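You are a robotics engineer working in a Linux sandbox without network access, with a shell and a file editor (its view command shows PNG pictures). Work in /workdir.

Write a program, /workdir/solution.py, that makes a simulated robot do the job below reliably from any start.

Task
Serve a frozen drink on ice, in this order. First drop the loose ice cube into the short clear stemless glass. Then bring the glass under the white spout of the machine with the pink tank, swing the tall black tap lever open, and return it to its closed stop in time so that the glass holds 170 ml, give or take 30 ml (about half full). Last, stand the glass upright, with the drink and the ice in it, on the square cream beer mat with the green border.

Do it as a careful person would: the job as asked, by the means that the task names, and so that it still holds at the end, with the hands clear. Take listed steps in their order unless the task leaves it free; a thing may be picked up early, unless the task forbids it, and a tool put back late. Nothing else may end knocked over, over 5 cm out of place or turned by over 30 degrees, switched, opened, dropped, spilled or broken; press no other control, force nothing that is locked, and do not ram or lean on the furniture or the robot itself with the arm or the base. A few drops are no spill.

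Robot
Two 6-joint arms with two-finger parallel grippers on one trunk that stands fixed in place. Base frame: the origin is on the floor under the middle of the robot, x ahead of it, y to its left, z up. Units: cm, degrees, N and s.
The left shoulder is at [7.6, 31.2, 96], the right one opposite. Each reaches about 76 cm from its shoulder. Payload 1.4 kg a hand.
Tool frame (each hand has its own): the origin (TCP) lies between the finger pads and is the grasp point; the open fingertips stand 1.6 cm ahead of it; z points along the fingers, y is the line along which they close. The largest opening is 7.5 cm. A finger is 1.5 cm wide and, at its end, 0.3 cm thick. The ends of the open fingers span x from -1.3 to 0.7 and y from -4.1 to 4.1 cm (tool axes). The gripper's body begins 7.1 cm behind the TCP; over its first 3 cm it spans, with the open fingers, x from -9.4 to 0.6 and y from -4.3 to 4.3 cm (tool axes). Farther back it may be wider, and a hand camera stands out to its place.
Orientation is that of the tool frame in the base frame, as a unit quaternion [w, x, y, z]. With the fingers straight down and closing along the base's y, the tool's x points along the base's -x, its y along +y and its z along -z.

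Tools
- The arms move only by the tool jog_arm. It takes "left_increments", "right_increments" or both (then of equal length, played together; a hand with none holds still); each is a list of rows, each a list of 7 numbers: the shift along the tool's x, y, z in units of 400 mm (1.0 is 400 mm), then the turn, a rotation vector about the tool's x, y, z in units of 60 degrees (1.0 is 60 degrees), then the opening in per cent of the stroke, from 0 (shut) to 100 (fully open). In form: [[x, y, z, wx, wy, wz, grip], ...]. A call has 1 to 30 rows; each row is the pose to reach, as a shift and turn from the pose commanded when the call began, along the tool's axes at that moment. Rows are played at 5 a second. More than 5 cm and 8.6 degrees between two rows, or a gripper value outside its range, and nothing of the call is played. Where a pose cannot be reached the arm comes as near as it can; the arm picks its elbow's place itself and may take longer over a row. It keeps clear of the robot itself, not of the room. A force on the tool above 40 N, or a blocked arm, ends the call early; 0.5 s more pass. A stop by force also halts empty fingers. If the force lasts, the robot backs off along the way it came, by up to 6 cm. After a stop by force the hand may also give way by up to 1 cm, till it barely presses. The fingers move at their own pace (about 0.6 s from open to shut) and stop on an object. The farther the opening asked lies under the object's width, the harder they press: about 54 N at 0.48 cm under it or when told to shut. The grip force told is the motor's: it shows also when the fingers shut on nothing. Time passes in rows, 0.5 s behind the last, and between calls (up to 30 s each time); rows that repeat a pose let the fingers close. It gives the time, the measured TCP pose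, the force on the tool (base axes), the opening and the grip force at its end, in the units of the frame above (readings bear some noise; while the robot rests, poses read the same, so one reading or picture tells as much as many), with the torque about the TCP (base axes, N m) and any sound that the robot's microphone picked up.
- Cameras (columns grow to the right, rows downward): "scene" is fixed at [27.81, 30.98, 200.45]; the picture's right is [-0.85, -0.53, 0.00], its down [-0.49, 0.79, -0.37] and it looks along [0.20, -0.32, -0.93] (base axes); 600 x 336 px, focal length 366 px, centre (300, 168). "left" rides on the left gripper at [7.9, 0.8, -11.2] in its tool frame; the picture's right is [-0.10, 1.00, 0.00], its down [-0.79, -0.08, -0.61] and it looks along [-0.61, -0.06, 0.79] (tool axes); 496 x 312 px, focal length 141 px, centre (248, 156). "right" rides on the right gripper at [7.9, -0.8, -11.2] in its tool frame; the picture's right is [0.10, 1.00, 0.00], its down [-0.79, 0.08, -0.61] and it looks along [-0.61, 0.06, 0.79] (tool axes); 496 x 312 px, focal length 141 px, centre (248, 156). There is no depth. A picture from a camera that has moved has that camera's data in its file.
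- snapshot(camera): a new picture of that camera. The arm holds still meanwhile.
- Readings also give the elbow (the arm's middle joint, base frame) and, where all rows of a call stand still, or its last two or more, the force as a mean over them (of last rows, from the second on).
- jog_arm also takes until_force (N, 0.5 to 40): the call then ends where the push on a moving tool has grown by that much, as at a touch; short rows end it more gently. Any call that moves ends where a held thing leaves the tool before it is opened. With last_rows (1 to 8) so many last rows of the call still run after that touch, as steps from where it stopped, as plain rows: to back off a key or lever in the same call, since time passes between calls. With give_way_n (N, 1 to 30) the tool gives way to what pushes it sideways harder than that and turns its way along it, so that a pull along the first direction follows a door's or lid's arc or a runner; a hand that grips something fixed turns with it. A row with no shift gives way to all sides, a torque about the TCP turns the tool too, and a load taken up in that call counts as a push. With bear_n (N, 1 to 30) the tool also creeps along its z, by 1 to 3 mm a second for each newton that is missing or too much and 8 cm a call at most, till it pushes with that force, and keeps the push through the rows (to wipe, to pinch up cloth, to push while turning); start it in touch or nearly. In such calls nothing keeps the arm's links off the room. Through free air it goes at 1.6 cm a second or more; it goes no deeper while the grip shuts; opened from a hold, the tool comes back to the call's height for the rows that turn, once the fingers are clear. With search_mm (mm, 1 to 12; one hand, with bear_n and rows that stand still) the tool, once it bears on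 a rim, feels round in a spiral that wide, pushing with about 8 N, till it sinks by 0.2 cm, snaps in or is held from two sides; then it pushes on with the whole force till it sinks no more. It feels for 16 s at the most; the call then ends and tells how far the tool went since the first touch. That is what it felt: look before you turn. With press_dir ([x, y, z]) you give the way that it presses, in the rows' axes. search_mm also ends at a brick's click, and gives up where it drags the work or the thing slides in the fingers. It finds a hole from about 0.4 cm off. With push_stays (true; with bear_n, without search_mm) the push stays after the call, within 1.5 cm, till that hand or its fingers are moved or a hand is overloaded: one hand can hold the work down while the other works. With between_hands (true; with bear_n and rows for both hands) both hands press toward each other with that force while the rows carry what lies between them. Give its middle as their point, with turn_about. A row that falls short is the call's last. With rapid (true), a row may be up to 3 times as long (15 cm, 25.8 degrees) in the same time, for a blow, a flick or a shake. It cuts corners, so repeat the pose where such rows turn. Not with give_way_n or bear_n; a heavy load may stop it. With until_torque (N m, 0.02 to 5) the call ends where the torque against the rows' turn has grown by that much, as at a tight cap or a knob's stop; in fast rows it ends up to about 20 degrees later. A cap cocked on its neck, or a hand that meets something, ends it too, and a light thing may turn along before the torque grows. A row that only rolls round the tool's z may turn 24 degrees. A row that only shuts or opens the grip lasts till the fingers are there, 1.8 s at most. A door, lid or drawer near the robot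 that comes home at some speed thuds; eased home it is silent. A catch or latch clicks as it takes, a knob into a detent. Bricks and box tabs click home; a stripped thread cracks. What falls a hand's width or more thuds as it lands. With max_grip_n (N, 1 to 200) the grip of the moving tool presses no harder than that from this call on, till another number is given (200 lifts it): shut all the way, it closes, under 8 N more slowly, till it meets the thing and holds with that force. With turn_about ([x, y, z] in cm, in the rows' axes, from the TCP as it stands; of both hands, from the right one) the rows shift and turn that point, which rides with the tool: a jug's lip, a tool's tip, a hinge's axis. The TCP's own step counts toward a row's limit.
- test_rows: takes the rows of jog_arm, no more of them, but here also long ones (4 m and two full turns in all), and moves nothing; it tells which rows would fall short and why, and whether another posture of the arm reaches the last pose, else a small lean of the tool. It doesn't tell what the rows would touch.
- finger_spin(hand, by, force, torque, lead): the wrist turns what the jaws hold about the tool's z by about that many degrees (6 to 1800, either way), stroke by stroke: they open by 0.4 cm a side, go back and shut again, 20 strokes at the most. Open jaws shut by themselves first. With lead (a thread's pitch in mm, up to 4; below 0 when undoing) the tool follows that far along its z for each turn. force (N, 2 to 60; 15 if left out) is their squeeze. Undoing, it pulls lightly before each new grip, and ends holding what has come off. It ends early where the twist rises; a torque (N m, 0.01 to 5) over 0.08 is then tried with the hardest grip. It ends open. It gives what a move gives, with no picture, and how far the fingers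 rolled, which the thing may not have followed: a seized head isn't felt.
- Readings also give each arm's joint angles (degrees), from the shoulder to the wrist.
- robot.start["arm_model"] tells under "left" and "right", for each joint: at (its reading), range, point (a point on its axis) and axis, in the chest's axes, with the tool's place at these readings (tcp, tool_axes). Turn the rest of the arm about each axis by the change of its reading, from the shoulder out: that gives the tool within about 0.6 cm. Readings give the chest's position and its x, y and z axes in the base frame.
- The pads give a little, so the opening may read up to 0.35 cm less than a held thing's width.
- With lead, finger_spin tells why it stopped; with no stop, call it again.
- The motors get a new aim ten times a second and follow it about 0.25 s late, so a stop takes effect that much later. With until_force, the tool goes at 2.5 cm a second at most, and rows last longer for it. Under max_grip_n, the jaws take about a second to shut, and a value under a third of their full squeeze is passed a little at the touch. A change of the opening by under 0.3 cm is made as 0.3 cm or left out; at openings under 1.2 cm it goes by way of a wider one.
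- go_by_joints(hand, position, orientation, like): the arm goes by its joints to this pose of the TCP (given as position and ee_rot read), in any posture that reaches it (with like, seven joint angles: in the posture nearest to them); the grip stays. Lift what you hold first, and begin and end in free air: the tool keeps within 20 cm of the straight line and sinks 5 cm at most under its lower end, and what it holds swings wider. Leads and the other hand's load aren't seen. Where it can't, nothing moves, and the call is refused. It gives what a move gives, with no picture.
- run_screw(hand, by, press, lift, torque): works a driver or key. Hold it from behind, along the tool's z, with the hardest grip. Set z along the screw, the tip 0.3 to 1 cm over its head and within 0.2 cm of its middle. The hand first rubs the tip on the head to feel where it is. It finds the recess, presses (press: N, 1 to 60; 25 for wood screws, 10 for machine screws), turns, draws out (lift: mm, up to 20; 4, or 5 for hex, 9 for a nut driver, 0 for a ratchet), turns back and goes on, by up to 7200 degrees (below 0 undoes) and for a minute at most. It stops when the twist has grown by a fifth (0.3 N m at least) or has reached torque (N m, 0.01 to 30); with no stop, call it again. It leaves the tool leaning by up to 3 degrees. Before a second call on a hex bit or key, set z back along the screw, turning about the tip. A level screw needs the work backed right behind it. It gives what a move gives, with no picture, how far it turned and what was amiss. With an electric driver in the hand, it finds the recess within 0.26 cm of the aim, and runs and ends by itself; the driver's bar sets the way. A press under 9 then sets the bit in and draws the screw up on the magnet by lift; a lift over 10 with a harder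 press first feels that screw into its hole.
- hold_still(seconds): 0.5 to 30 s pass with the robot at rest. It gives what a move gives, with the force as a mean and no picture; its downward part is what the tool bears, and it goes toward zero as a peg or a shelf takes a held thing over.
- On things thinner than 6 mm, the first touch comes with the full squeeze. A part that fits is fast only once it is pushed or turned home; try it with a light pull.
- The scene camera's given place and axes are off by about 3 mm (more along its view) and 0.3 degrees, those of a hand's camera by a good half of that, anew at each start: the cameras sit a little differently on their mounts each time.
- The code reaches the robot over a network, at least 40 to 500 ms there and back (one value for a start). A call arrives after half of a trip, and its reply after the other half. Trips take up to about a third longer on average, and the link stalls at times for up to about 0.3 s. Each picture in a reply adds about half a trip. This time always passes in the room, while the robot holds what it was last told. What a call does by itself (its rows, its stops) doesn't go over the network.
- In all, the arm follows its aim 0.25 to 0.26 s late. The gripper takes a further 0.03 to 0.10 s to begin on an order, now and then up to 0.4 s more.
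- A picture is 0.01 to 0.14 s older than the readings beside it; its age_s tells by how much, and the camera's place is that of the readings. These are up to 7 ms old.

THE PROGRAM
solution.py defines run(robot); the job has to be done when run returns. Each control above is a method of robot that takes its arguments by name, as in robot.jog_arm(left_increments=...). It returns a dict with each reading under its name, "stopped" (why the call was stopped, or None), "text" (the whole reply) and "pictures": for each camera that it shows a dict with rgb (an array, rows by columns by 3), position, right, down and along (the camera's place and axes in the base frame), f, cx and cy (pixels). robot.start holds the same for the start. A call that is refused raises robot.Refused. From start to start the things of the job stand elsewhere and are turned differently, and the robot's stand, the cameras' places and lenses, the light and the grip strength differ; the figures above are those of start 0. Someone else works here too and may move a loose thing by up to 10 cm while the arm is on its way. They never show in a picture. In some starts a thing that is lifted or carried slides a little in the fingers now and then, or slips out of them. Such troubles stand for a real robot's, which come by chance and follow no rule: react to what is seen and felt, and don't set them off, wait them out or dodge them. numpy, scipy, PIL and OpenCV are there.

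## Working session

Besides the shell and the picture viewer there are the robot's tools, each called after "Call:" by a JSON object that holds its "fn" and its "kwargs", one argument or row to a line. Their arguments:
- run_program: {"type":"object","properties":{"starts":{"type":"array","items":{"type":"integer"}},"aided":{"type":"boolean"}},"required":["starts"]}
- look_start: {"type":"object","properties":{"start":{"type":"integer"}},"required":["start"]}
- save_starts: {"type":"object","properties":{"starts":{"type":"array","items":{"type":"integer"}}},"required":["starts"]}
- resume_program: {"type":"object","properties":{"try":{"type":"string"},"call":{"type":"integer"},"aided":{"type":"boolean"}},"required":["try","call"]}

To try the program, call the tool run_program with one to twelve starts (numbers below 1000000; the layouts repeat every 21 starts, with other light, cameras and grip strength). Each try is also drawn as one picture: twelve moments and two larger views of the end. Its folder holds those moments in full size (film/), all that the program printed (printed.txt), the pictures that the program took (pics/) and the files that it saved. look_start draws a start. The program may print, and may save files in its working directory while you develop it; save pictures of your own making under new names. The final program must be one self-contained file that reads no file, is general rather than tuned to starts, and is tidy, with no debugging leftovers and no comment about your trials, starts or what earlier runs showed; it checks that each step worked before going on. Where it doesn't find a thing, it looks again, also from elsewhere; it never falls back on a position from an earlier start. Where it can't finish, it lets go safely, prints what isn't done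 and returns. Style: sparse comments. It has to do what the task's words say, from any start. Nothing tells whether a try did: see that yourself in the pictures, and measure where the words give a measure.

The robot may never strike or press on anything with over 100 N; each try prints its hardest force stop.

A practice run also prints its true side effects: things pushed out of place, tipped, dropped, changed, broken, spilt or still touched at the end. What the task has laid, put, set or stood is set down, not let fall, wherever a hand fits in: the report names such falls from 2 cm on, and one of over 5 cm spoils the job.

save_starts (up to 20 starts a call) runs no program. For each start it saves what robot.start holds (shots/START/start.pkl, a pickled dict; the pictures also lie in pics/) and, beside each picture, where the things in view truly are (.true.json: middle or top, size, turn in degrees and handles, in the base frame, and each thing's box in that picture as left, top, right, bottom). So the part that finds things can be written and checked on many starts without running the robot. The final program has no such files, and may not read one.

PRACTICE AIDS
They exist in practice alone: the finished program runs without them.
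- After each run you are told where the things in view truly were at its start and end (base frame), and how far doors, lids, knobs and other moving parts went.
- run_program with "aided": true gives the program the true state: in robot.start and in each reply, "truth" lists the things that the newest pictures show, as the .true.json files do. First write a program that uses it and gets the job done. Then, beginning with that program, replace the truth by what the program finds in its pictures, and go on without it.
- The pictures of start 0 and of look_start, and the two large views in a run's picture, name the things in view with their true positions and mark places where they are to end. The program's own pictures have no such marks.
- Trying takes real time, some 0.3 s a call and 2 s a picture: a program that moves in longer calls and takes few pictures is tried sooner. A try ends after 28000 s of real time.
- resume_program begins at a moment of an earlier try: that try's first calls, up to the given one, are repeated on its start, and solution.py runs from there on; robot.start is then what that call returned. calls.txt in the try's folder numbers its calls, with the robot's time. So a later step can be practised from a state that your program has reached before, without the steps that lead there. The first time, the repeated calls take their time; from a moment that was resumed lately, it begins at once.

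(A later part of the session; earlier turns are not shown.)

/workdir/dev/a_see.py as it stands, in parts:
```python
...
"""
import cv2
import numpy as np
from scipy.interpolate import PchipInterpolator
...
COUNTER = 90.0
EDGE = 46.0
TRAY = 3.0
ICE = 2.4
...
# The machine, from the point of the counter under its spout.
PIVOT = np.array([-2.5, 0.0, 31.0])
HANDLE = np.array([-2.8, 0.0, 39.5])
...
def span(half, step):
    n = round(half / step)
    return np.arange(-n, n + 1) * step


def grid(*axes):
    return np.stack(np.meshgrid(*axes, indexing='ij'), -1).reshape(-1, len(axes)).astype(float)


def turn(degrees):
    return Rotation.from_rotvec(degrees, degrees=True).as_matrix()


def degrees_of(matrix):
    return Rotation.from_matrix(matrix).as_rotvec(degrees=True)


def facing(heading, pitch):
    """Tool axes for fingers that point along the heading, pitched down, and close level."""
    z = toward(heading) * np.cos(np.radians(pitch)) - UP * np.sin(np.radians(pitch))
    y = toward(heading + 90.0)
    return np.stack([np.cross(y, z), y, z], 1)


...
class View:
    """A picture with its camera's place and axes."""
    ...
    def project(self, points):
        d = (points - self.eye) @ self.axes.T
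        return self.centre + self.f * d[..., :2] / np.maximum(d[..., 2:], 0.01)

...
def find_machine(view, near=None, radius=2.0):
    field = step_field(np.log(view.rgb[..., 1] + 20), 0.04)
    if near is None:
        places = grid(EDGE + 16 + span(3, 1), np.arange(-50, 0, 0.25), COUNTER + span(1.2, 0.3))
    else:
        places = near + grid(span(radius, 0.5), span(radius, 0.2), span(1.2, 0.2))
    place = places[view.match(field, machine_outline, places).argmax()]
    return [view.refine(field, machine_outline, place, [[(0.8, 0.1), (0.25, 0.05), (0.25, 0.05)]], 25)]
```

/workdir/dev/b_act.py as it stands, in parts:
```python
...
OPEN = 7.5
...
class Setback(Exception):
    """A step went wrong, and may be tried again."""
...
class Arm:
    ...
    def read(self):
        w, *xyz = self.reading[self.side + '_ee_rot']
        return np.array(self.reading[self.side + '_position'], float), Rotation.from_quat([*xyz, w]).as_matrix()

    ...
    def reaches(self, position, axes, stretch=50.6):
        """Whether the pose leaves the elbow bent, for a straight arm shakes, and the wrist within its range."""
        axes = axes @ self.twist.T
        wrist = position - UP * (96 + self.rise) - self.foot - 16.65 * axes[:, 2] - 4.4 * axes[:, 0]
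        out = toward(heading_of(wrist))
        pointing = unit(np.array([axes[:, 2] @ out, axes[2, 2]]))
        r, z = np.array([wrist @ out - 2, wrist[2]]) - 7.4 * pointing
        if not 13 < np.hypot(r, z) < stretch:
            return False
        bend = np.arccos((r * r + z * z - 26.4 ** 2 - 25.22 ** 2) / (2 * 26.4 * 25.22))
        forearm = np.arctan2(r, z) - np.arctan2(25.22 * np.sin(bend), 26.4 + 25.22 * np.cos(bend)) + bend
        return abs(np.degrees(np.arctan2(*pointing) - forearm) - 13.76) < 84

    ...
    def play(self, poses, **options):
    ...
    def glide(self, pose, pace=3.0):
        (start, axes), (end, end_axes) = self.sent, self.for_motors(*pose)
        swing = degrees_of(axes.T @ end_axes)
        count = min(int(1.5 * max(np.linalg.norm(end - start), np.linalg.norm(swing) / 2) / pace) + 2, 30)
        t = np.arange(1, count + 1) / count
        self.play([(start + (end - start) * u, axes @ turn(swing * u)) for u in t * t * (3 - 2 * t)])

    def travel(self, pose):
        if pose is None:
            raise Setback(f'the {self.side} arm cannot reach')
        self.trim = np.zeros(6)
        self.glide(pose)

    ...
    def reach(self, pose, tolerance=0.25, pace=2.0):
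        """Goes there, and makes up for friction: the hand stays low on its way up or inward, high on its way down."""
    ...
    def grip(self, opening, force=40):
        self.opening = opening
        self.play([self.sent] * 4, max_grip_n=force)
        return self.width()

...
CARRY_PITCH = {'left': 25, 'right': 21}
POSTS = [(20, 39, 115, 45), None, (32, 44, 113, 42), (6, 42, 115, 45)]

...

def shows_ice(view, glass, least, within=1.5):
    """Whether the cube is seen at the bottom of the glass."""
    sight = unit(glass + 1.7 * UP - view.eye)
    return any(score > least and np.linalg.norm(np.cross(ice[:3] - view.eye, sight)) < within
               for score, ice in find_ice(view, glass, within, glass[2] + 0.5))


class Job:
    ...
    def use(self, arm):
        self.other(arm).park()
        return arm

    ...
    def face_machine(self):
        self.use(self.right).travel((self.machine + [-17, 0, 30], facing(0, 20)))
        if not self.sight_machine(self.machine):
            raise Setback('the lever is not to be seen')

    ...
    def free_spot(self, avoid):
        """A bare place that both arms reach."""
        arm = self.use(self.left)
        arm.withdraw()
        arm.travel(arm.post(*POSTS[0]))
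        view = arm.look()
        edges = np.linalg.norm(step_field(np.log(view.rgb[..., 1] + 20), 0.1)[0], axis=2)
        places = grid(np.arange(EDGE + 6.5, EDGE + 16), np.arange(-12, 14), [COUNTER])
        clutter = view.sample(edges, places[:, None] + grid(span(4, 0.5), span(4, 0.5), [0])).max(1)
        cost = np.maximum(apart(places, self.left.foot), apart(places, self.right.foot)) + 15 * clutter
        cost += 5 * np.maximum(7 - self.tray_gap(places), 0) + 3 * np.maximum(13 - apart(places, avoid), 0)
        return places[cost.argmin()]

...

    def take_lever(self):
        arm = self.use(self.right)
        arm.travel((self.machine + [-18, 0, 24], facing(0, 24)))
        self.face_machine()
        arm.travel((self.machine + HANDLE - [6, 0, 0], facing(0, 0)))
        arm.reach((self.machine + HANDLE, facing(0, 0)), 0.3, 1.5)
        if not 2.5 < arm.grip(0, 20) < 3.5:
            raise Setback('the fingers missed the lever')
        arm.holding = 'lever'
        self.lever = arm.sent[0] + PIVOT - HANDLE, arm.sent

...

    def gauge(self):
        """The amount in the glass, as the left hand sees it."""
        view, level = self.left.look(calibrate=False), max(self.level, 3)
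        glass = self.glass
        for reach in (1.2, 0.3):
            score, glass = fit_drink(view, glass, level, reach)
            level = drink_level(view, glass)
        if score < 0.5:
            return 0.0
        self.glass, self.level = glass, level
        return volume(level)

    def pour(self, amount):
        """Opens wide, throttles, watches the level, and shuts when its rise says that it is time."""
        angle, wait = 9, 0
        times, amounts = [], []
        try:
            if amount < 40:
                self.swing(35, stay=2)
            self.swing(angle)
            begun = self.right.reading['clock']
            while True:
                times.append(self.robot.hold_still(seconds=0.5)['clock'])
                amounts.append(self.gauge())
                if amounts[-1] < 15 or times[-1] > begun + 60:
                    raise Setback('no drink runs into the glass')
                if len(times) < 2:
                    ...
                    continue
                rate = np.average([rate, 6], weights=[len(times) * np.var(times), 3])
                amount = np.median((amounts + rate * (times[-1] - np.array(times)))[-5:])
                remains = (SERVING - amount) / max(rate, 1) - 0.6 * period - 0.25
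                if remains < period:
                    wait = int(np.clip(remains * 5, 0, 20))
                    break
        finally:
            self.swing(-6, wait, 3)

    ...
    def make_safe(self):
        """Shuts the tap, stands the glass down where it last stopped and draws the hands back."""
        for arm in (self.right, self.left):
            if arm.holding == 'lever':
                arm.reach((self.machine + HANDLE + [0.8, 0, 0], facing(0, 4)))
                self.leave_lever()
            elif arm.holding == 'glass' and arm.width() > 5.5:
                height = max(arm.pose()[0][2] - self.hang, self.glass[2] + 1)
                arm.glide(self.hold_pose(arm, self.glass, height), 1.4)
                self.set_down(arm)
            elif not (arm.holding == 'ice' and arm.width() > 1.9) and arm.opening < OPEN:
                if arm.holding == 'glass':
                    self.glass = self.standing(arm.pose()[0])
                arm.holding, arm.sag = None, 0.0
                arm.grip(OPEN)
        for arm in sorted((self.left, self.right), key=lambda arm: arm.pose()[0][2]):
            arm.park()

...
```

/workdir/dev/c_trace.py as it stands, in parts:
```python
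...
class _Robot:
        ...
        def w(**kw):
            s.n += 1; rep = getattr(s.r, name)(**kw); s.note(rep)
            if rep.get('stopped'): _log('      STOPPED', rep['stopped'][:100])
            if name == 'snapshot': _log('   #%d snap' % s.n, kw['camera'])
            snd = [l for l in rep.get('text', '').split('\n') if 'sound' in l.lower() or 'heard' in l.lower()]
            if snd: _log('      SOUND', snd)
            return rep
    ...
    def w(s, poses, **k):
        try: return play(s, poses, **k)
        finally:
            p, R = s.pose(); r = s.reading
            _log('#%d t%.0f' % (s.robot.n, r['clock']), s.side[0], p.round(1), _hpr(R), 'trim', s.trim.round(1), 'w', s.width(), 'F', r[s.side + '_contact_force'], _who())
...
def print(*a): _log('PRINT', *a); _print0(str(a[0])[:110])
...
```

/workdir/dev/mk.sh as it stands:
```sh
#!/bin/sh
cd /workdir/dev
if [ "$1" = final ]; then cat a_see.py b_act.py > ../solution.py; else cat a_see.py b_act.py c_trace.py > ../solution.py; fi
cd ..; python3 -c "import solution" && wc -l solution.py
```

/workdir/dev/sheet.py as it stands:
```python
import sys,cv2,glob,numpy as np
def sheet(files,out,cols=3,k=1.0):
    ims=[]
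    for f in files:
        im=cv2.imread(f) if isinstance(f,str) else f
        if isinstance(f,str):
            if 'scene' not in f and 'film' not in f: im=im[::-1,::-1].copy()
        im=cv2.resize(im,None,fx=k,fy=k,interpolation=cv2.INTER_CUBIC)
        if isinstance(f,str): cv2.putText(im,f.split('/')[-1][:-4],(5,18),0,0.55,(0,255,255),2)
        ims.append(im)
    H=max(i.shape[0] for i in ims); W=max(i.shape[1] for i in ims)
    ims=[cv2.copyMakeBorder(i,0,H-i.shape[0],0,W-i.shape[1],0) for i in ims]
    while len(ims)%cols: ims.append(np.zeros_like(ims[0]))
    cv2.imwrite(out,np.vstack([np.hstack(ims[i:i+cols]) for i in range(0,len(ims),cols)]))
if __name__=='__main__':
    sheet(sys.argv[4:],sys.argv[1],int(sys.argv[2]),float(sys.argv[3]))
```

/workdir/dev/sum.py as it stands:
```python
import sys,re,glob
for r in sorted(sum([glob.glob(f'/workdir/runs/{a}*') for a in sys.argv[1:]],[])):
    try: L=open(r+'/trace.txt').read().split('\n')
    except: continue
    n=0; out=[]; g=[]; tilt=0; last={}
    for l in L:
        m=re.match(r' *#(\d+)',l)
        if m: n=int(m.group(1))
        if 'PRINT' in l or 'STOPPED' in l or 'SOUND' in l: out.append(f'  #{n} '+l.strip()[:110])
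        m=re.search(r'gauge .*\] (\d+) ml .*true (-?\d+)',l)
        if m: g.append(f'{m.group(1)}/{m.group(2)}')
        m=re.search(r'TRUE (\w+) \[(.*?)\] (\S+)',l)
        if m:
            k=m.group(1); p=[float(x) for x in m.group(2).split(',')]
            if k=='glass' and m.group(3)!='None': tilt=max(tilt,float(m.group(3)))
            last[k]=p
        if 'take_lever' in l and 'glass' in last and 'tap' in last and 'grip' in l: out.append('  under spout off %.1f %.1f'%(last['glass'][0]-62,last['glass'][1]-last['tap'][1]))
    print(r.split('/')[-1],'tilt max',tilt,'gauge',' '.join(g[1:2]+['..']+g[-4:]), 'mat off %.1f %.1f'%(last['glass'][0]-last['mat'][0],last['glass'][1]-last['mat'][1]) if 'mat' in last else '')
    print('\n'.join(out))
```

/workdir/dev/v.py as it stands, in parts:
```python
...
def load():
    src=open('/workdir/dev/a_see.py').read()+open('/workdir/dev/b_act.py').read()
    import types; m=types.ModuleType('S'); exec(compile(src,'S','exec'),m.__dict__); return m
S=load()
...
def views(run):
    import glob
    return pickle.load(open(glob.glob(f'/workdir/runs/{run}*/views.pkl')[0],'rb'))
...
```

```bash
cd /workdir && python3 - <<'EOF'
p='dev/b_act.py'; s=open(p).read()
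old=s[s.index("    def take_lever(self):"):s.index("    def gauge(self):")]
new='''    def lever_grip(self):
        """The grip with the fingers as level as the arm's reach over the whole swing allows."""
        for tilt in range(0, 26, 2):
            pose = self.machine + HANDLE, facing(0, -tilt)
            if all(self.right.reaches(*swung(pose, angle), 49.3) for angle in (SHUT, WIDE)):
                return pose
        raise Setback('the lever is out of reach')

    def take_lever(self):
        arm = self.use(self.right)
        arm.travel((self.machine + [-18, 0, 24], facing(0, 24)))
        self.face_machine()
        position, axes = self.lever_grip()
        arm.travel((position - 6 * axes[:, 2], axes))
        arm.reach((position, axes), 0.3, 1.5)
        if not 2.5 < arm.grip(0, 20) < 3.5:
            raise Setback('the fingers missed the lever')
        arm.holding, self.lever = 'lever', arm.sent

    def swing(self, angle, wait=0, stay=0):
        """Turns the held lever to this angle, with so many rows of rest before and after."""
        now = -degrees_of(self.right.sent[1] @ self.lever[1].T)[1]
        angles = [now] * wait + [*np.linspace(now, angle, int(abs(angle - now) / 7.5) + 2)[1:]] + [angle] * stay
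        self.right.play([swung(self.lever, a) for a in angles])

    def leave_lever(self):
        arm = self.right
        arm.holding = None
        arm.grip(OPEN)
        arm.glide((self.machine + HANDLE - [11, 0, 2], self.lever[1]))

'''
s=s.replace(old,new)
s=s.replace("self.swing(35, stay=2)","self.swing(WIDE, stay=2)").replace("self.swing(-6, wait, 3)","self.swing(SHUT, wait, 3)")
s=s.replace("POSTS = [","SHUT, WIDE = -6, 35\nPOSTS = [")
s=s.replace('''def shows_ice(''','''def swung(grip, angle):
    """The hand's pose once it has pulled the lever over by this angle."""
    swing, handle = turn([0, -angle, 0]), HANDLE - PIVOT
    return grip[0] - handle + swing @ handle, swing @ grip[1]


def shows_ice(''')
s=s.replace("""                arm.reach((self.machine + HANDLE + [0.8, 0, 0], facing(0, 4)))
""","""                with suppress(Setback):
                    arm.reach(swung(self.lever_grip(), SHUT), 0.8)
""")
s=s.replace("places = grid(np.arange(EDGE + 6.5, EDGE + 16), np.arange(-12, 14), [COUNTER])","places = grid(self.machine[0] - SET_BACK + np.arange(6.5, 16), np.arange(-12, 14), [COUNTER])")
s=s.replace("        if not 13 < np.hypot(r, z) < stretch:","        if not 13 < np.hypot(r, z) < min(stretch, 51.5):") if False else s
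open(p,'w').write(s)
p='dev/a_see.py'; s=open(p).read()
s=s.replace("import cv2\n","from contextlib import suppress\n\nimport cv2\n",1)
s=s.replace("EDGE = 46.0\n","EDGE = 46.0  # the nearest that the counter comes\n")
s=s.replace("PIVOT = np.array","SET_BACK = 16.0\nPIVOT = np.array")
s=s.replace("grid(EDGE + 16 + span(3, 1),","grid(EDGE + SET_BACK + np.arange(-4, 11),")
open(p,'w').write(s)
EOF
sh dev/mk.sh; cd dev; python3 - <<'EOF'
from v import *
import glob,time
for r in sorted(glob.glob('/workdir/runs/0[12][6890]*/views.pkl')):
    V=pickle.load(open(r,'rb'))
    for v in V:
        if v['who'].startswith('sight_machine<survey'):
            t=time.process_time(); f=S.find_machine(S.View(v['pic']))
            tap=next(w['T']['tap'][0] for w in V if 'tap' in w['T'])
            print(r.split('/')[-2],'%.2f'%f[0][0],f[0][1]-[tap[0]+2.8,tap[1],90],'%.1fs'%(time.process_time()-t))
EOF
```

```text
1194 solution.py
016_start1 0.50 [-0.91  0.39  0.55] 0.9s
016_start1 0.62 [-1.24  0.51  1.47] 0.8s
016_start2 0.73 [0.   0.15 0.5 ] 1.0s
018_start3 0.75 [ 0.28 -0.12  0.  ] 1.0s
018_start4 0.79 [-0.49 -0.21  0.77] 1.0s
018_start5 0.77 [ 1.29  0.09 -0.95] 1.0s
018_start6 0.75 [ 0.8 -0.  -0.2] 0.9s
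019_start10 0.77 [-0.01  0.05  0.85] 0.8s
019_start11 0.77 [ 0.71  0.16 -0.75] 0.8s
019_start12 0.67 [ 0.4  -0.03 -0.84] 0.8s
019_start7 0.71 [ 0.69 -0.24 -1.  ] 0.8s
019_start8 0.75 [ 0.01 -0.05  0.35] 0.8s
019_start9 0.71 [ 0.79 -0.01  0.4 ] 0.8s
020_start13 0.74 [ 0.7  -0.04 -0.55] 0.8s
020_start14 0.75 [ 0.8   0.1  -0.75] 0.8s
020_start15 0.79 [ 0.5   0.   -0.94] 0.8s
020_start16 0.64 [ 0.09 -0.15 -1.45] 0.7s
020_start17 0.77 [ 0.5   0.1  -1.16] 0.8s
020_start18 0.76 [0.6  0.05 0.06] 0.7s
```

Call:
{"fn": "run_program", "kwargs": {
  "starts": [13,15,18,19,20,0],
  "aided": true
}}

```text
start 13: the program ran to its end; ended at 312 s after 175 calls; force stops 0; side effects: none; picture: runs/021_start13/film.png
truly, at the start (base frame, cm): ice cube middle [52.5, 9.6, 91.2], turned -13.0 degrees; juice glass middle [54.3, -7.3, 94.6], turned -160.0 degrees; beer mat middle [63.9, 11.8, 90.1], turned 12.0 degrees; wine valve stopper middle [53.5, 38.0, 91.5], turned 90.0 degrees; wine valve stopper middle [63.5, 38.0, 91.5], turned 90.0 degrees; finished riesling bottle middle [60.0, 50.0, 105.1], turned -90.0 degrees; frozen drink machine stir switch middle [71.3, -16.5, 109.4], turned to -20.0 degrees (shut -20.0, open 20.0); lid middle [60.0, 50.0, 119.5], turned -90.0 degrees; mixer cabinet left door middle [53.9, 33.7, 47.0], turned to 0.0 degrees (shut 0.0, open 100.0); tongs middle [60.5, 70.3, 91.5], turned 100.0 degrees
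truly, at the end (base frame, cm): juice glass middle [64.4, 11.6, 94.8], turned -142.0 degrees; beer mat middle [64.0, 11.8, 90.1], turned 12.0 degrees; lid middle [60.0, 50.0, 119.5], turned -90.0 degrees; finished riesling bottle middle [60.0, 50.0, 105.1], turned -90.0 degrees; frozen drink tap middle [64.2, -24.0, 126.5], turned to -0.0 degrees (shut 0.0, open 35.0); frozen drink machine chill switch middle [71.3, -31.5, 109.4], turned to -20.0 degrees (shut -20.0, open 20.0); frozen drink machine stir switch middle [71.3, -16.5, 109.4], turned to -20.0 degrees (shut -20.0, open 20.0); wine dispenser red wine button middle [72.3, -50.5, 113.8], slid to -0.0 (shut 0.0, open 0.3); glass froster frost button middle [79.5, 46.0, 115.2], slid to -0.0 (shut 0.0, open 0.3)
truly, parts that move: frozen drink machine stir switch turns from -20 (shut) to 20 (open) degrees: -20 at the start, -20 to -20 on the way, -20 at the end; mixer cabinet left door turns from 0 (shut) to 100 (open) degrees: 0 at the start, 0 to 0 on the way, 0 at the end; frozen drink machine chill switch turns from -20 (shut) to 20 (open) degrees: -20 at the start, -20 to -20 on the way, -20 at the end; frozen drink tap turns from 0 (shut) to 35 (open) degrees: -0 at the start, -0 to 34.6 on the way, -0 at the end; wine dispenser red wine button slides from 0 (shut) to 3 (open) mm: -0 at the start, -0 to -0 on the way, -0 at the end; soda carbonator head slides from 0 (shut) to 40 (open) mm: 1.2 at the start, 1.2 to 1.2 on the way, 1.2 at the end; glass froster frost button slides from 0 (shut) to 3 (open) mm: -0 at the start, -0 to -0 on the way, -0 at the end; wine vacuum pump head slides from 0 (shut) to 40 (open) mm: 0.2 at the start, 0.2 to 0.2 on the way, 0.2 at the end
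Served about 168 ml on ice.

start 15: the program ran to its end; ended at 453 s after 227 calls; force stops 0; side effects: none; picture: runs/021_start15/film.png
truly, at the start (base frame, cm): ice cube middle [58.2, 25.0, 91.2], turned -3.0 degrees; juice glass middle [60.0, -9.7, 94.6], turned 125.0 degrees; beer mat middle [63.5, 8.8, 90.1], turned 113.0 degrees; wine valve stopper middle [55.3, 33.0, 91.5], turned 90.0 degrees; wine valve stopper middle [65.3, 33.0, 91.5], turned 90.0 degrees; finished riesling bottle middle [60.0, 45.0, 105.1], turned -90.0 degrees; frozen drink machine chill switch middle [71.3, -36.5, 109.4], turned to -20.0 degrees (shut -20.0, open 20.0); frozen drink machine stir switch middle [71.3, -21.5, 109.4], turned to -20.0 degrees (shut -20.0, open 20.0); lid middle [60.0, 45.0, 119.5], turned -90.0 degrees; tongs middle [60.5, 65.3, 91.5], turned 100.0 degrees; mixer cabinet left door middle [53.9, 28.7, 47.0], turned to 0.0 degrees (shut 0.0, open 100.0)
truly, at the end (base frame, cm): juice glass middle [65.1, 10.6, 94.8], turned 151.0 degrees; beer mat middle [63.8, 8.7, 90.1], turned 113.0 degrees; wine valve stopper middle [55.3, 33.0, 91.5], turned 90.0 degrees; lid middle [60.0, 45.0, 119.5], turned -90.0 degrees; finished riesling bottle middle [60.0, 45.0, 105.1], turned -90.0 degrees; frozen drink tap middle [64.2, -29.0, 126.5], turned to -0.0 degrees (shut 0.0, open 35.0); wine valve stopper middle [65.3, 33.0, 91.5], turned 90.0 degrees; frozen drink machine chill switch middle [71.3, -36.5, 109.4], turned to -20.0 degrees (shut -20.0, open 20.0); frozen drink machine stir switch middle [71.3, -21.5, 109.4], turned to -20.0 degrees (shut -20.0, open 20.0); wine dispenser red wine button middle [72.3, -55.5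, 113.8], slid to -0.0 (shut 0.0, open 0.3)
truly, parts that move: frozen drink machine chill switch turns from -20 (shut) to 20 (open) degrees: -20 at the start, -20 to -20 on the way, -20 at the end; frozen drink machine stir switch turns from -20 (shut) to 20 (open) degrees: -20 at the start, -20 to -20 on the way, -20 at the end; mixer cabinet left door turns from 0 (shut) to 100 (open) degrees: 0 at the start, 0 to 0 on the way, 0 at the end; frozen drink tap turns from 0 (shut) to 35 (open) degrees: -0 at the start, -0 to 34.8 on the way, -0 at the end; wine dispenser red wine button slides from 0 (shut) to 3 (open) mm: -0 at the start, -0 to -0 on the way, -0 at the end; soda carbonator head slides from 0 (shut) to 40 (open) mm: 1.2 at the start, 1.2 to 1.2 on the way, 1.2 at the end; wine vacuum pump head slides from 0 (shut) to 40 (open) mm: 0.2 at the start, 0.2 to 0.2 on the way, 0.2 at the end; wine dispenser size dial turns from 0 (shut) to 120 (open) degrees: 60 at the start, 60 to 60 on the way, 60 at the end
Setback: the glass slips
Setback: the mat is out of reach
Setback: the mat is out of reach
Served about 176 ml on ice.

start 18: the program ran to its end; ended at 371 s after 206 calls; force stops 0; side effects: none; picture: runs/021_start18/film.png
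truly, at the start (base frame, cm): ice cube middle [56.9, 16.9, 91.2], turned 43.0 degrees; juice glass middle [68.7, -5.8, 94.6], turned 137.0 degrees; beer mat middle [65.2, 8.4, 90.1], turned -95.0 degrees; wine valve stopper middle [66.3, 33.0, 91.5], turned 90.0 degrees; finished riesling bottle middle [60.0, 45.0, 105.1], turned -90.0 degrees; wine valve stopper middle [76.3, 33.0, 91.5], turned 90.0 degrees; lid middle [60.0, 45.0, 119.5], turned -90.0 degrees; tongs middle [60.5, 65.3, 91.5], turned 100.0 degrees; mixer cabinet left door middle [53.9, 28.7, 47.0], turned to 0.0 degrees (shut 0.0, open 100.0)
truly, at the end (base frame, cm): juice glass middle [65.5, 7.7, 94.8], turned 155.0 degrees; beer mat middle [65.4, 8.3, 90.1], turned -95.0 degrees; lid middle [60.0, 45.0, 119.5], turned -90.0 degrees; finished riesling bottle middle [60.0, 45.0, 105.1], turned -90.0 degrees; frozen drink tap middle [64.2, -29.0, 126.5], turned to -0.0 degrees (shut 0.0, open 35.0); frozen drink machine chill switch middle [71.3, -36.5, 109.4], turned to -20.0 degrees (shut -20.0, open 20.0); wine valve stopper middle [66.3, 33.0, 91.5], turned 90.0 degrees; frozen drink machine stir switch middle [71.3, -21.5, 109.4], turned to -20.0 degrees (shut -20.0, open 20.0); wine dispenser red wine button middle [72.3, -55.5, 113.8], slid to -0.0 (shut 0.0, open 0.3); tongs middle [60.5, 65.3, 91.5], turned 100.0 degrees; wine valve stopper middle [76.3, 33.0, 91.5], turned 90.0 degrees
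truly, parts that move: mixer cabinet left door turns from 0 (shut) to 100 (open) degrees: 0 at the start, 0 to 0 on the way, 0 at the end; frozen drink machine chill switch turns from -20 (shut) to 20 (open) degrees: -20 at the start, -20 to -20 on the way, -20 at the end; frozen drink machine stir switch turns from -20 (shut) to 20 (open) degrees: -20 at the start, -20 to -20 on the way, -20 at the end; frozen drink tap turns from 0 (shut) to 35 (open) degrees: -0 at the start, -0 to 32.9 on the way, -0 at the end; wine dispenser red wine button slides from 0 (shut) to 3 (open) mm: -0 at the start, -0 to -0 on the way, -0 at the end; soda carbonator head slides from 0 (shut) to 40 (open) mm: 1.2 at the start, 1.2 to 1.2 on the way, 1.2 at the end; wine vacuum pump head slides from 0 (shut) to 40 (open) mm: 0.2 at the start, 0.2 to 0.2 on the way, 0.2 at the end; wine dispenser size dial turns from 0 (shut) to 120 (open) degrees: 60 at the start, 60 to 60 on the way, 60 at the end
Served about 158 ml on ice.

start 19: the program ran to its end; ended at 356 s after 218 calls; force stops 0; side effects: none; picture: runs/021_start19/film.png
truly, at the start (base frame, cm): ice cube middle [47.2, 30.3, 91.2], turned -100.0 degrees; juice glass middle [58.1, 1.5, 94.6], turned 121.0 degrees; beer mat middle [61.3, 19.7, 90.1], turned -122.0 degrees; finished riesling bottle middle [55.0, 55.0, 105.1], turned -90.0 degrees; wine valve stopper middle [56.0, 39.1, 91.5], turned 90.0 degrees; tongs middle [55.5, 75.3, 91.5], turned 100.0 degrees; frozen drink machine chill switch middle [66.3, -26.5, 109.4], turned to -20.0 degrees (shut -20.0, open 20.0); frozen drink machine stir switch middle [66.3, -11.5, 109.4], turned to -20.0 degrees (shut -20.0, open 20.0);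 wine valve stopper middle [66.0, 39.1, 91.5], turned 90.0 degrees; cup cabinet top drawer middle [63.5, -55.0, 69.2], slid to 0.0 (shut 0.0, open 38.0); lid middle [55.0, 55.0, 119.5], turned -90.0 degrees; wine dispenser red wine button middle [67.3, -45.5, 113.8], slid to -0.0 (shut 0.0, open 0.3); frozen drink tap middle [59.2, -19.0, 126.5], turned to -0.0 degrees (shut 0.0, open 35.0)
truly, at the end (base frame, cm): juice glass middle [62.4, 19.5, 94.8], turned 145.0 degrees; beer mat middle [61.4, 19.7, 90.1], turned -121.0 degrees; wine valve stopper middle [56.0, 39.1, 91.5], turned 90.0 degrees; lid middle [55.0, 55.0, 119.5], turned -90.0 degrees; finished riesling bottle middle [55.0, 55.0, 105.1], turned -90.0 degrees; frozen drink machine chill switch middle [66.3, -26.5, 109.4], turned to -20.0 degrees (shut -20.0, open 20.0); frozen drink tap middle [59.2, -19.0, 126.5], turned to -0.0 degrees (shut 0.0, open 35.0); wine dispenser red wine button middle [67.3, -45.5, 113.8], slid to -0.0 (shut 0.0, open 0.3); wine valve stopper middle [66.0, 39.1, 91.5], turned 90.0 degrees; frozen drink machine stir switch middle [66.3, -11.5, 109.4], turned to -20.0 degrees (shut -20.0, open 20.0); wine dispenser size dial middle [66.2, -62.0, 118.5], turned to 60.0 degrees (shut 0.0, open 120.0)
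truly, parts that move: frozen drink machine chill switch turns from -20 (shut) to 20 (open) degrees: -20 at the start, -20 to -20 on the way, -20 at the end; frozen drink machine stir switch turns from -20 (shut) to 20 (open) degrees: -20 at the start, -20 to -20 on the way, -20 at the end; cup cabinet top drawer slides from 0 (shut) to 380 (open) mm: 0 at the start, 0 to 0 on the way, 0 at the end; wine dispenser red wine button slides from 0 (shut) to 3 (open) mm: -0 at the start, -0 to -0 on the way, -0 at the end; frozen drink tap turns from 0 (shut) to 35 (open) degrees: -0 at the start, -0 to 32.4 on the way, -0 at the end; wine dispenser size dial turns from 0 (shut) to 120 (open) degrees: 60 at the start, 60 to 60 on the way, 60 at the end; soda carbonator head slides from 0 (shut) to 40 (open) mm: 1.2 at the start, 1.2 to 1.2 on the way, 1.2 at the end; glass froster frost button slides from 0 (shut) to 3 (open) mm: -0 at the start, -0 to -0 on the way, -0 at the end
Setback: the ice cube is not where it was
Served about 154 ml on ice.

start 20: the program ran to its end; ended at 287 s after 173 calls; force stops 0; side effects: none; picture: runs/021_start20/film.png
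truly, at the start (base frame, cm): ice cube middle [65.1, 27.2, 91.2], turned 147.0 degrees; juice glass middle [52.2, 7.0, 94.6], turned -60.0 degrees; beer mat middle [65.0, 10.0, 90.1], turned 11.0 degrees; wine valve stopper middle [56.0, 38.3, 91.5], turned 90.0 degrees; wine valve stopper middle [66.0, 38.3, 91.5], turned 90.0 degrees; finished riesling bottle middle [55.0, 55.0, 105.1], turned -90.0 degrees; frozen drink machine stir switch middle [66.3, -11.5, 109.4], turned to -20.0 degrees (shut -20.0, open 20.0); cup cabinet top drawer middle [63.5, -55.0, 69.2], slid to 0.0 (shut 0.0, open 38.0); lid middle [55.0, 55.0, 119.5], turned -90.0 degrees; mixer cabinet left door middle [48.9, 38.7, 47.0], turned to 0.0 degrees (shut 0.0, open 100.0); frozen drink tap middle [59.2, -19.0, 126.5], turned to -0.0 degrees (shut 0.0, open 35.0)
truly, at the end (base frame, cm): juice glass middle [65.6, 9.5, 94.8], turned -52.0 degrees; beer mat middle [65.2, 9.9, 90.1], turned 11.0 degrees; wine valve stopper middle [56.0, 38.3, 91.5], turned 90.0 degrees; lid middle [55.0, 55.0, 119.5], turned -90.0 degrees; finished riesling bottle middle [55.0, 55.0, 105.1], turned -90.0 degrees; frozen drink machine chill switch middle [66.3, -26.5, 109.4], turned to -20.0 degrees (shut -20.0, open 20.0); frozen drink tap middle [59.2, -19.0, 126.5], turned to -0.0 degrees (shut 0.0, open 35.0); wine dispenser red wine button middle [67.3, -45.5, 113.8], slid to -0.0 (shut 0.0, open 0.3); wine valve stopper middle [66.0, 38.3, 91.5], turned 90.0 degrees; frozen drink machine stir switch middle [66.3, -11.5, 109.4], turned to -20.0 degrees (shut -20.0, open 20.0); wine dispenser size dial middle [66.2, -62.0, 118.5], turned to 60.0 degrees (shut 0.0, open 120.0)
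truly, parts that move: frozen drink machine stir switch turns from -20 (shut) to 20 (open) degrees: -20 at the start, -20 to -20 on the way, -20 at the end; cup cabinet top drawer slides from 0 (shut) to 380 (open) mm: 0 at the start, 0 to 0 on the way, 0 at the end; mixer cabinet left door turns from 0 (shut) to 100 (open) degrees: 0 at the start, 0 to 0 on the way, 0 at the end; frozen drink tap turns from 0 (shut) to 35 (open) degrees: -0 at the start, -0 to 34.9 on the way, -0 at the end; frozen drink machine chill switch turns from -20 (shut) to 20 (open) degrees: -20 at the start, -20 to -20 on the way, -20 at the end; wine dispenser red wine button slides from 0 (shut) to 3 (open) mm: -0 at the start, -0 to -0 on the way, -0 at the end; wine dispenser size dial turns from 0 (shut) to 120 (open) degrees: 60 at the start, 60 to 60 on the way, 60 at the end; soda carbonator head slides from 0 (shut) to 40 (open) mm: 1.2 at the start, 1.2 to 1.2 on the way, 1.2 at the end
Served about 160 ml on ice.

start 0: the program ran to its end; ended at 374 s after 176 calls; force stops 0; side effects: none; picture: runs/021_start0/film.png
truly, at the start (base frame, cm): ice cube middle [46.6, 26.1, 91.2], turned -70.0 degrees; juice glass middle [54.0, -4.7, 94.6], turned -44.0 degrees; beer mat middle [61.4, 15.0, 90.1], turned 112.0 degrees; finished riesling bottle middle [55.0, 50.0, 105.1], turned -90.0 degrees; tongs middle [55.5, 70.3, 91.5], turned 100.0 degrees; wine valve stopper middle [59.7, 38.0, 91.5], turned 90.0 degrees; frozen drink machine stir switch middle [66.3, -16.5, 109.4], turned to -20.0 degrees (shut -20.0, open 20.0); lid middle [55.0, 50.0, 119.5], turned -90.0 degrees; wine valve stopper middle [69.7, 38.0, 91.5], turned 90.0 degrees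; wine dispenser red wine button middle [67.3, -50.5, 113.8], slid to -0.0 (shut 0.0, open 0.3); cutlery cabinet top drawer middle [65.4, 77.5, 74.4], slid to 0.0 (shut 0.0, open 38.0); cup cabinet top drawer middle [63.5, -60.0, 69.2], slid to 0.0 (shut 0.0, open 38.0); frozen drink tap middle [59.2, -24.0, 126.5], turned to -0.0 degrees (shut 0.0, open 35.0)
truly, at the end (base frame, cm): ice cube middle [46.6, 26.1, 91.2], turned -70.0 degrees; juice glass middle [54.0, -4.7, 94.6], turned -44.0 degrees; beer mat middle [61.4, 15.0, 90.1], turned 112.0 degrees; lid middle [55.0, 50.0, 119.5], turned -90.0 degrees; finished riesling bottle middle [55.0, 50.0, 105.1], turned -90.0 degrees; frozen drink tap middle [59.2, -24.0, 126.5], turned to -0.0 degrees (shut 0.0, open 35.0); wine valve stopper middle [59.7, 38.0, 91.5], turned 90.0 degrees; frozen drink machine stir switch middle [66.3, -16.5, 109.4], turned to -20.0 degrees (shut -20.0, open 20.0); wine dispenser red wine button middle [67.3, -50.5, 113.8], slid to -0.0 (shut 0.0, open 0.3); wine valve stopper middle [69.7, 38.0, 91.5], turned 90.0 degrees
truly, parts that move: frozen drink machine stir switch turns from -20 (shut) to 20 (open) degrees: -20 at the start, -20 to -20 on the way, -20 at the end; wine dispenser red wine button slides from 0 (shut) to 3 (open) mm: -0 at the start, -0 to -0 on the way, -0 at the end; cutlery cabinet top drawer slides from 0 (shut) to 380 (open) mm: 0 at the start, 0 to 0 on the way, 0 at the end; cup cabinet top drawer slides from 0 (shut) to 380 (open) mm: 0 at the start, 0 to 0 on the way, 0 at the end; frozen drink tap turns from 0 (shut) to 35 (open) degrees: -0 at the start, -0 to -0 on the way, -0 at the end; frozen drink machine chill switch turns from -20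 (shut) to 20 (open) degrees: -20 at the start, -20 to -20 on the way, -20 at the end; wine vacuum pump head slides from 0 (shut) to 40 (open) mm: 0.2 at the start, 0.2 to 0.2 on the way, 0.2 at the end; glass froster frost button slides from 0 (shut) to 3 (open) mm: -0 at the start, -0 to -0 on the way, -0 at the end
Setback: the ice cube is not to be seen
Setback: the ice cube is not to be seen
Setback: the ice cube is not to be seen
Setback: the ice cube is not to be seen
Setback: the ice cube is not to be seen
Setback: the ice cube is not to be seen
Not done: drop the ice cube into the glass, bring the glass under the spout, fill the glass, stand the glass o
```

```bash
cd /workdir; python3 dev/sum.py 021 | grep -v "not to be seen"; grep find_ice runs/021_start0/trace.txt | head -8; grep -B6 -A3 "PRINT Setback" runs/021_start19/trace.txt | grep -v "snap\| look" | cut -c1-150; cd dev; python3 - <<'EOF'
from v import *
from sheet import sheet
V=[v for v in views('021_start0') if 'locate_ice' in v['who']][:4]
ims=[]
for v in V:
    W=S.View(v['pic']); u,w=W.project(np.array([46.6,26.1,91.2])).astype(int); print(v['side'],u,w)
    im=v['pic']['rgb'][...,::-1].copy(); cv2.circle(im,(int(u),int(w)),14,(0,255,0),1); ims.append(im[::-1,::-1].copy())
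sheet(ims,'/workdir/out/gv.png',2,1.3)
EOF
```

```text
021_start0 tilt max 0 gauge .. mat off -7.4 -19.7
  #176 PRINT Not done: drop the ice cube into the glass, bring the glass under the spout, fill the glass, stand the g
021_start13 tilt max 3.0 gauge 87/100 .. 125/150 167/162 177/179 168/179 mat off 0.4 -0.2
  under spout off 4.7 0.2
  #175 PRINT Served about 168 ml on ice.
021_start15 tilt max 2.0 gauge 117/112 .. 132/141 162/158 179/187 176/187 mat off 1.3 1.9
  #80 PRINT Setback: the glass slips
  under spout off 4.6 0.1
  #152 PRINT Setback: the mat is out of reach
  #160 PRINT Setback: the mat is out of reach
  #227 PRINT Served about 176 ml on ice.
021_start18 tilt max 3.0 gauge 106/96 .. 131/129 156/141 158/162 158/162 mat off 0.1 -0.6
  #79 SOUND ['heard: thud']
  under spout off 4.8 -0.2
  #206 PRINT Served about 158 ml on ice.
021_start19 tilt max 3.0 gauge 71/87 .. 142/141 168/150 156/162 154/162 mat off 1.0 -0.2
  #46 PRINT Setback: the ice cube is not where it was
  under spout off 0.3 0.8
  #218 PRINT Served about 154 ml on ice.
021_start20 tilt max 3.0 gauge 71/96 .. 118/137 150/146 161/162 160/162 mat off 0.4 -0.4
  #48 SOUND ['heard: thud']
  under spout off 0.1 0.2
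  #173 PRINT Served about 160 ml on ice.
      find_ice 0.64 [ 60.68 -35.49  89.91   6.  ] | 0.61 [57.57 -6.88 89.07 24.  ] (0.7s)
      find_ice 0.75 [46.27 25.31 92.01  6.  ] | 0.69 [73.49 44.35 90.62 15.  ] (0.7s)
      find_ice 0.76 [46.49 25.67 88.35 30.  ] | 0.61 [ 67.03 -35.06  93.39  -9.  ] (0.7s)
      find_ice 0.54 [57.97 -6.56 88.87 27.  ] | 0.50 [ 59.53 -31.67  91.32 -30.  ] (0.6s)
      find_ice 0.77 [46.4  26.2  91.54  3.  ] | 0.74 [73.83 44.95 90.39  6.  ] (0.8s)
      find_ice 0.61 [54.88 -2.78 92.77 -3.  ] | 0.50 [61.73 11.37 89.35 15.  ] (0.6s)
      find_ice 0.72 [73.22 45.49 90.42 15.  ] | 0.62 [71.93 43.33 90.87  0.  ] (0.7s)
      find_ice 0.64 [57.34 -6.74 89.41 21.  ] | 0.56 [ 60.57 -35.61  90.05  15.  ] (0.5s)
      find_ice 0.81 [54.89 21.06 92.26  9.  ] | 0.78 [56.88 19.92 91.56 12.  ] (0.5s)
#43 t76 l [ 37.7  31.9 102.6] [-2.7 54.7 -0.3] trim [0. 0. 0. 0. 0. 0.] w 5.02 F [-0.1, -0.7, -2.9] travel<take_ice<add_ice
#44 t78 l [ 48.2  19.1 103.2] [ 3.3 53.6 -0.2] trim [0. 0. 0. 0. 0. 0.] w 5.02 F [-5.2, 3.6, -4.1] travel<come_to<take_ice<add_ice
      find_ice 0.52 [ 60.82  22.38  90.11 -36.  ] | 0.52 [66.36 20.42 90.04 42.  ] (0.6s)
PRINT Setback: the ice cube is not where it was
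#47 t82 l [ 48.2  19.2 103.2] [ 3.3 53.7 -0.6] trim [0. 0. 0. 0. 0. 0.] w 7.49 F [-0.6, 0.4, -0.2] grip<make_safe
#48 t85 l [ 37.1  33.2 111. ] [ 6.2 50.2  0.4] trim [0. 0. 0. 0. 0. 0.] w 7.49 F [1.8, -0.8, 1.2] travel<park<make_safe
#49 t88 l [ 42.5  16.8 115.1] [-19.7  44.8  -0.1] trim [0. 0. 0. 0. 0. 0.] w 7.49 F [-3.1, 2.9, -3.4] travel<locate<locate_ice<add_ice
left 318 -50
right 395 83
left 540 -287
right 348 84
```

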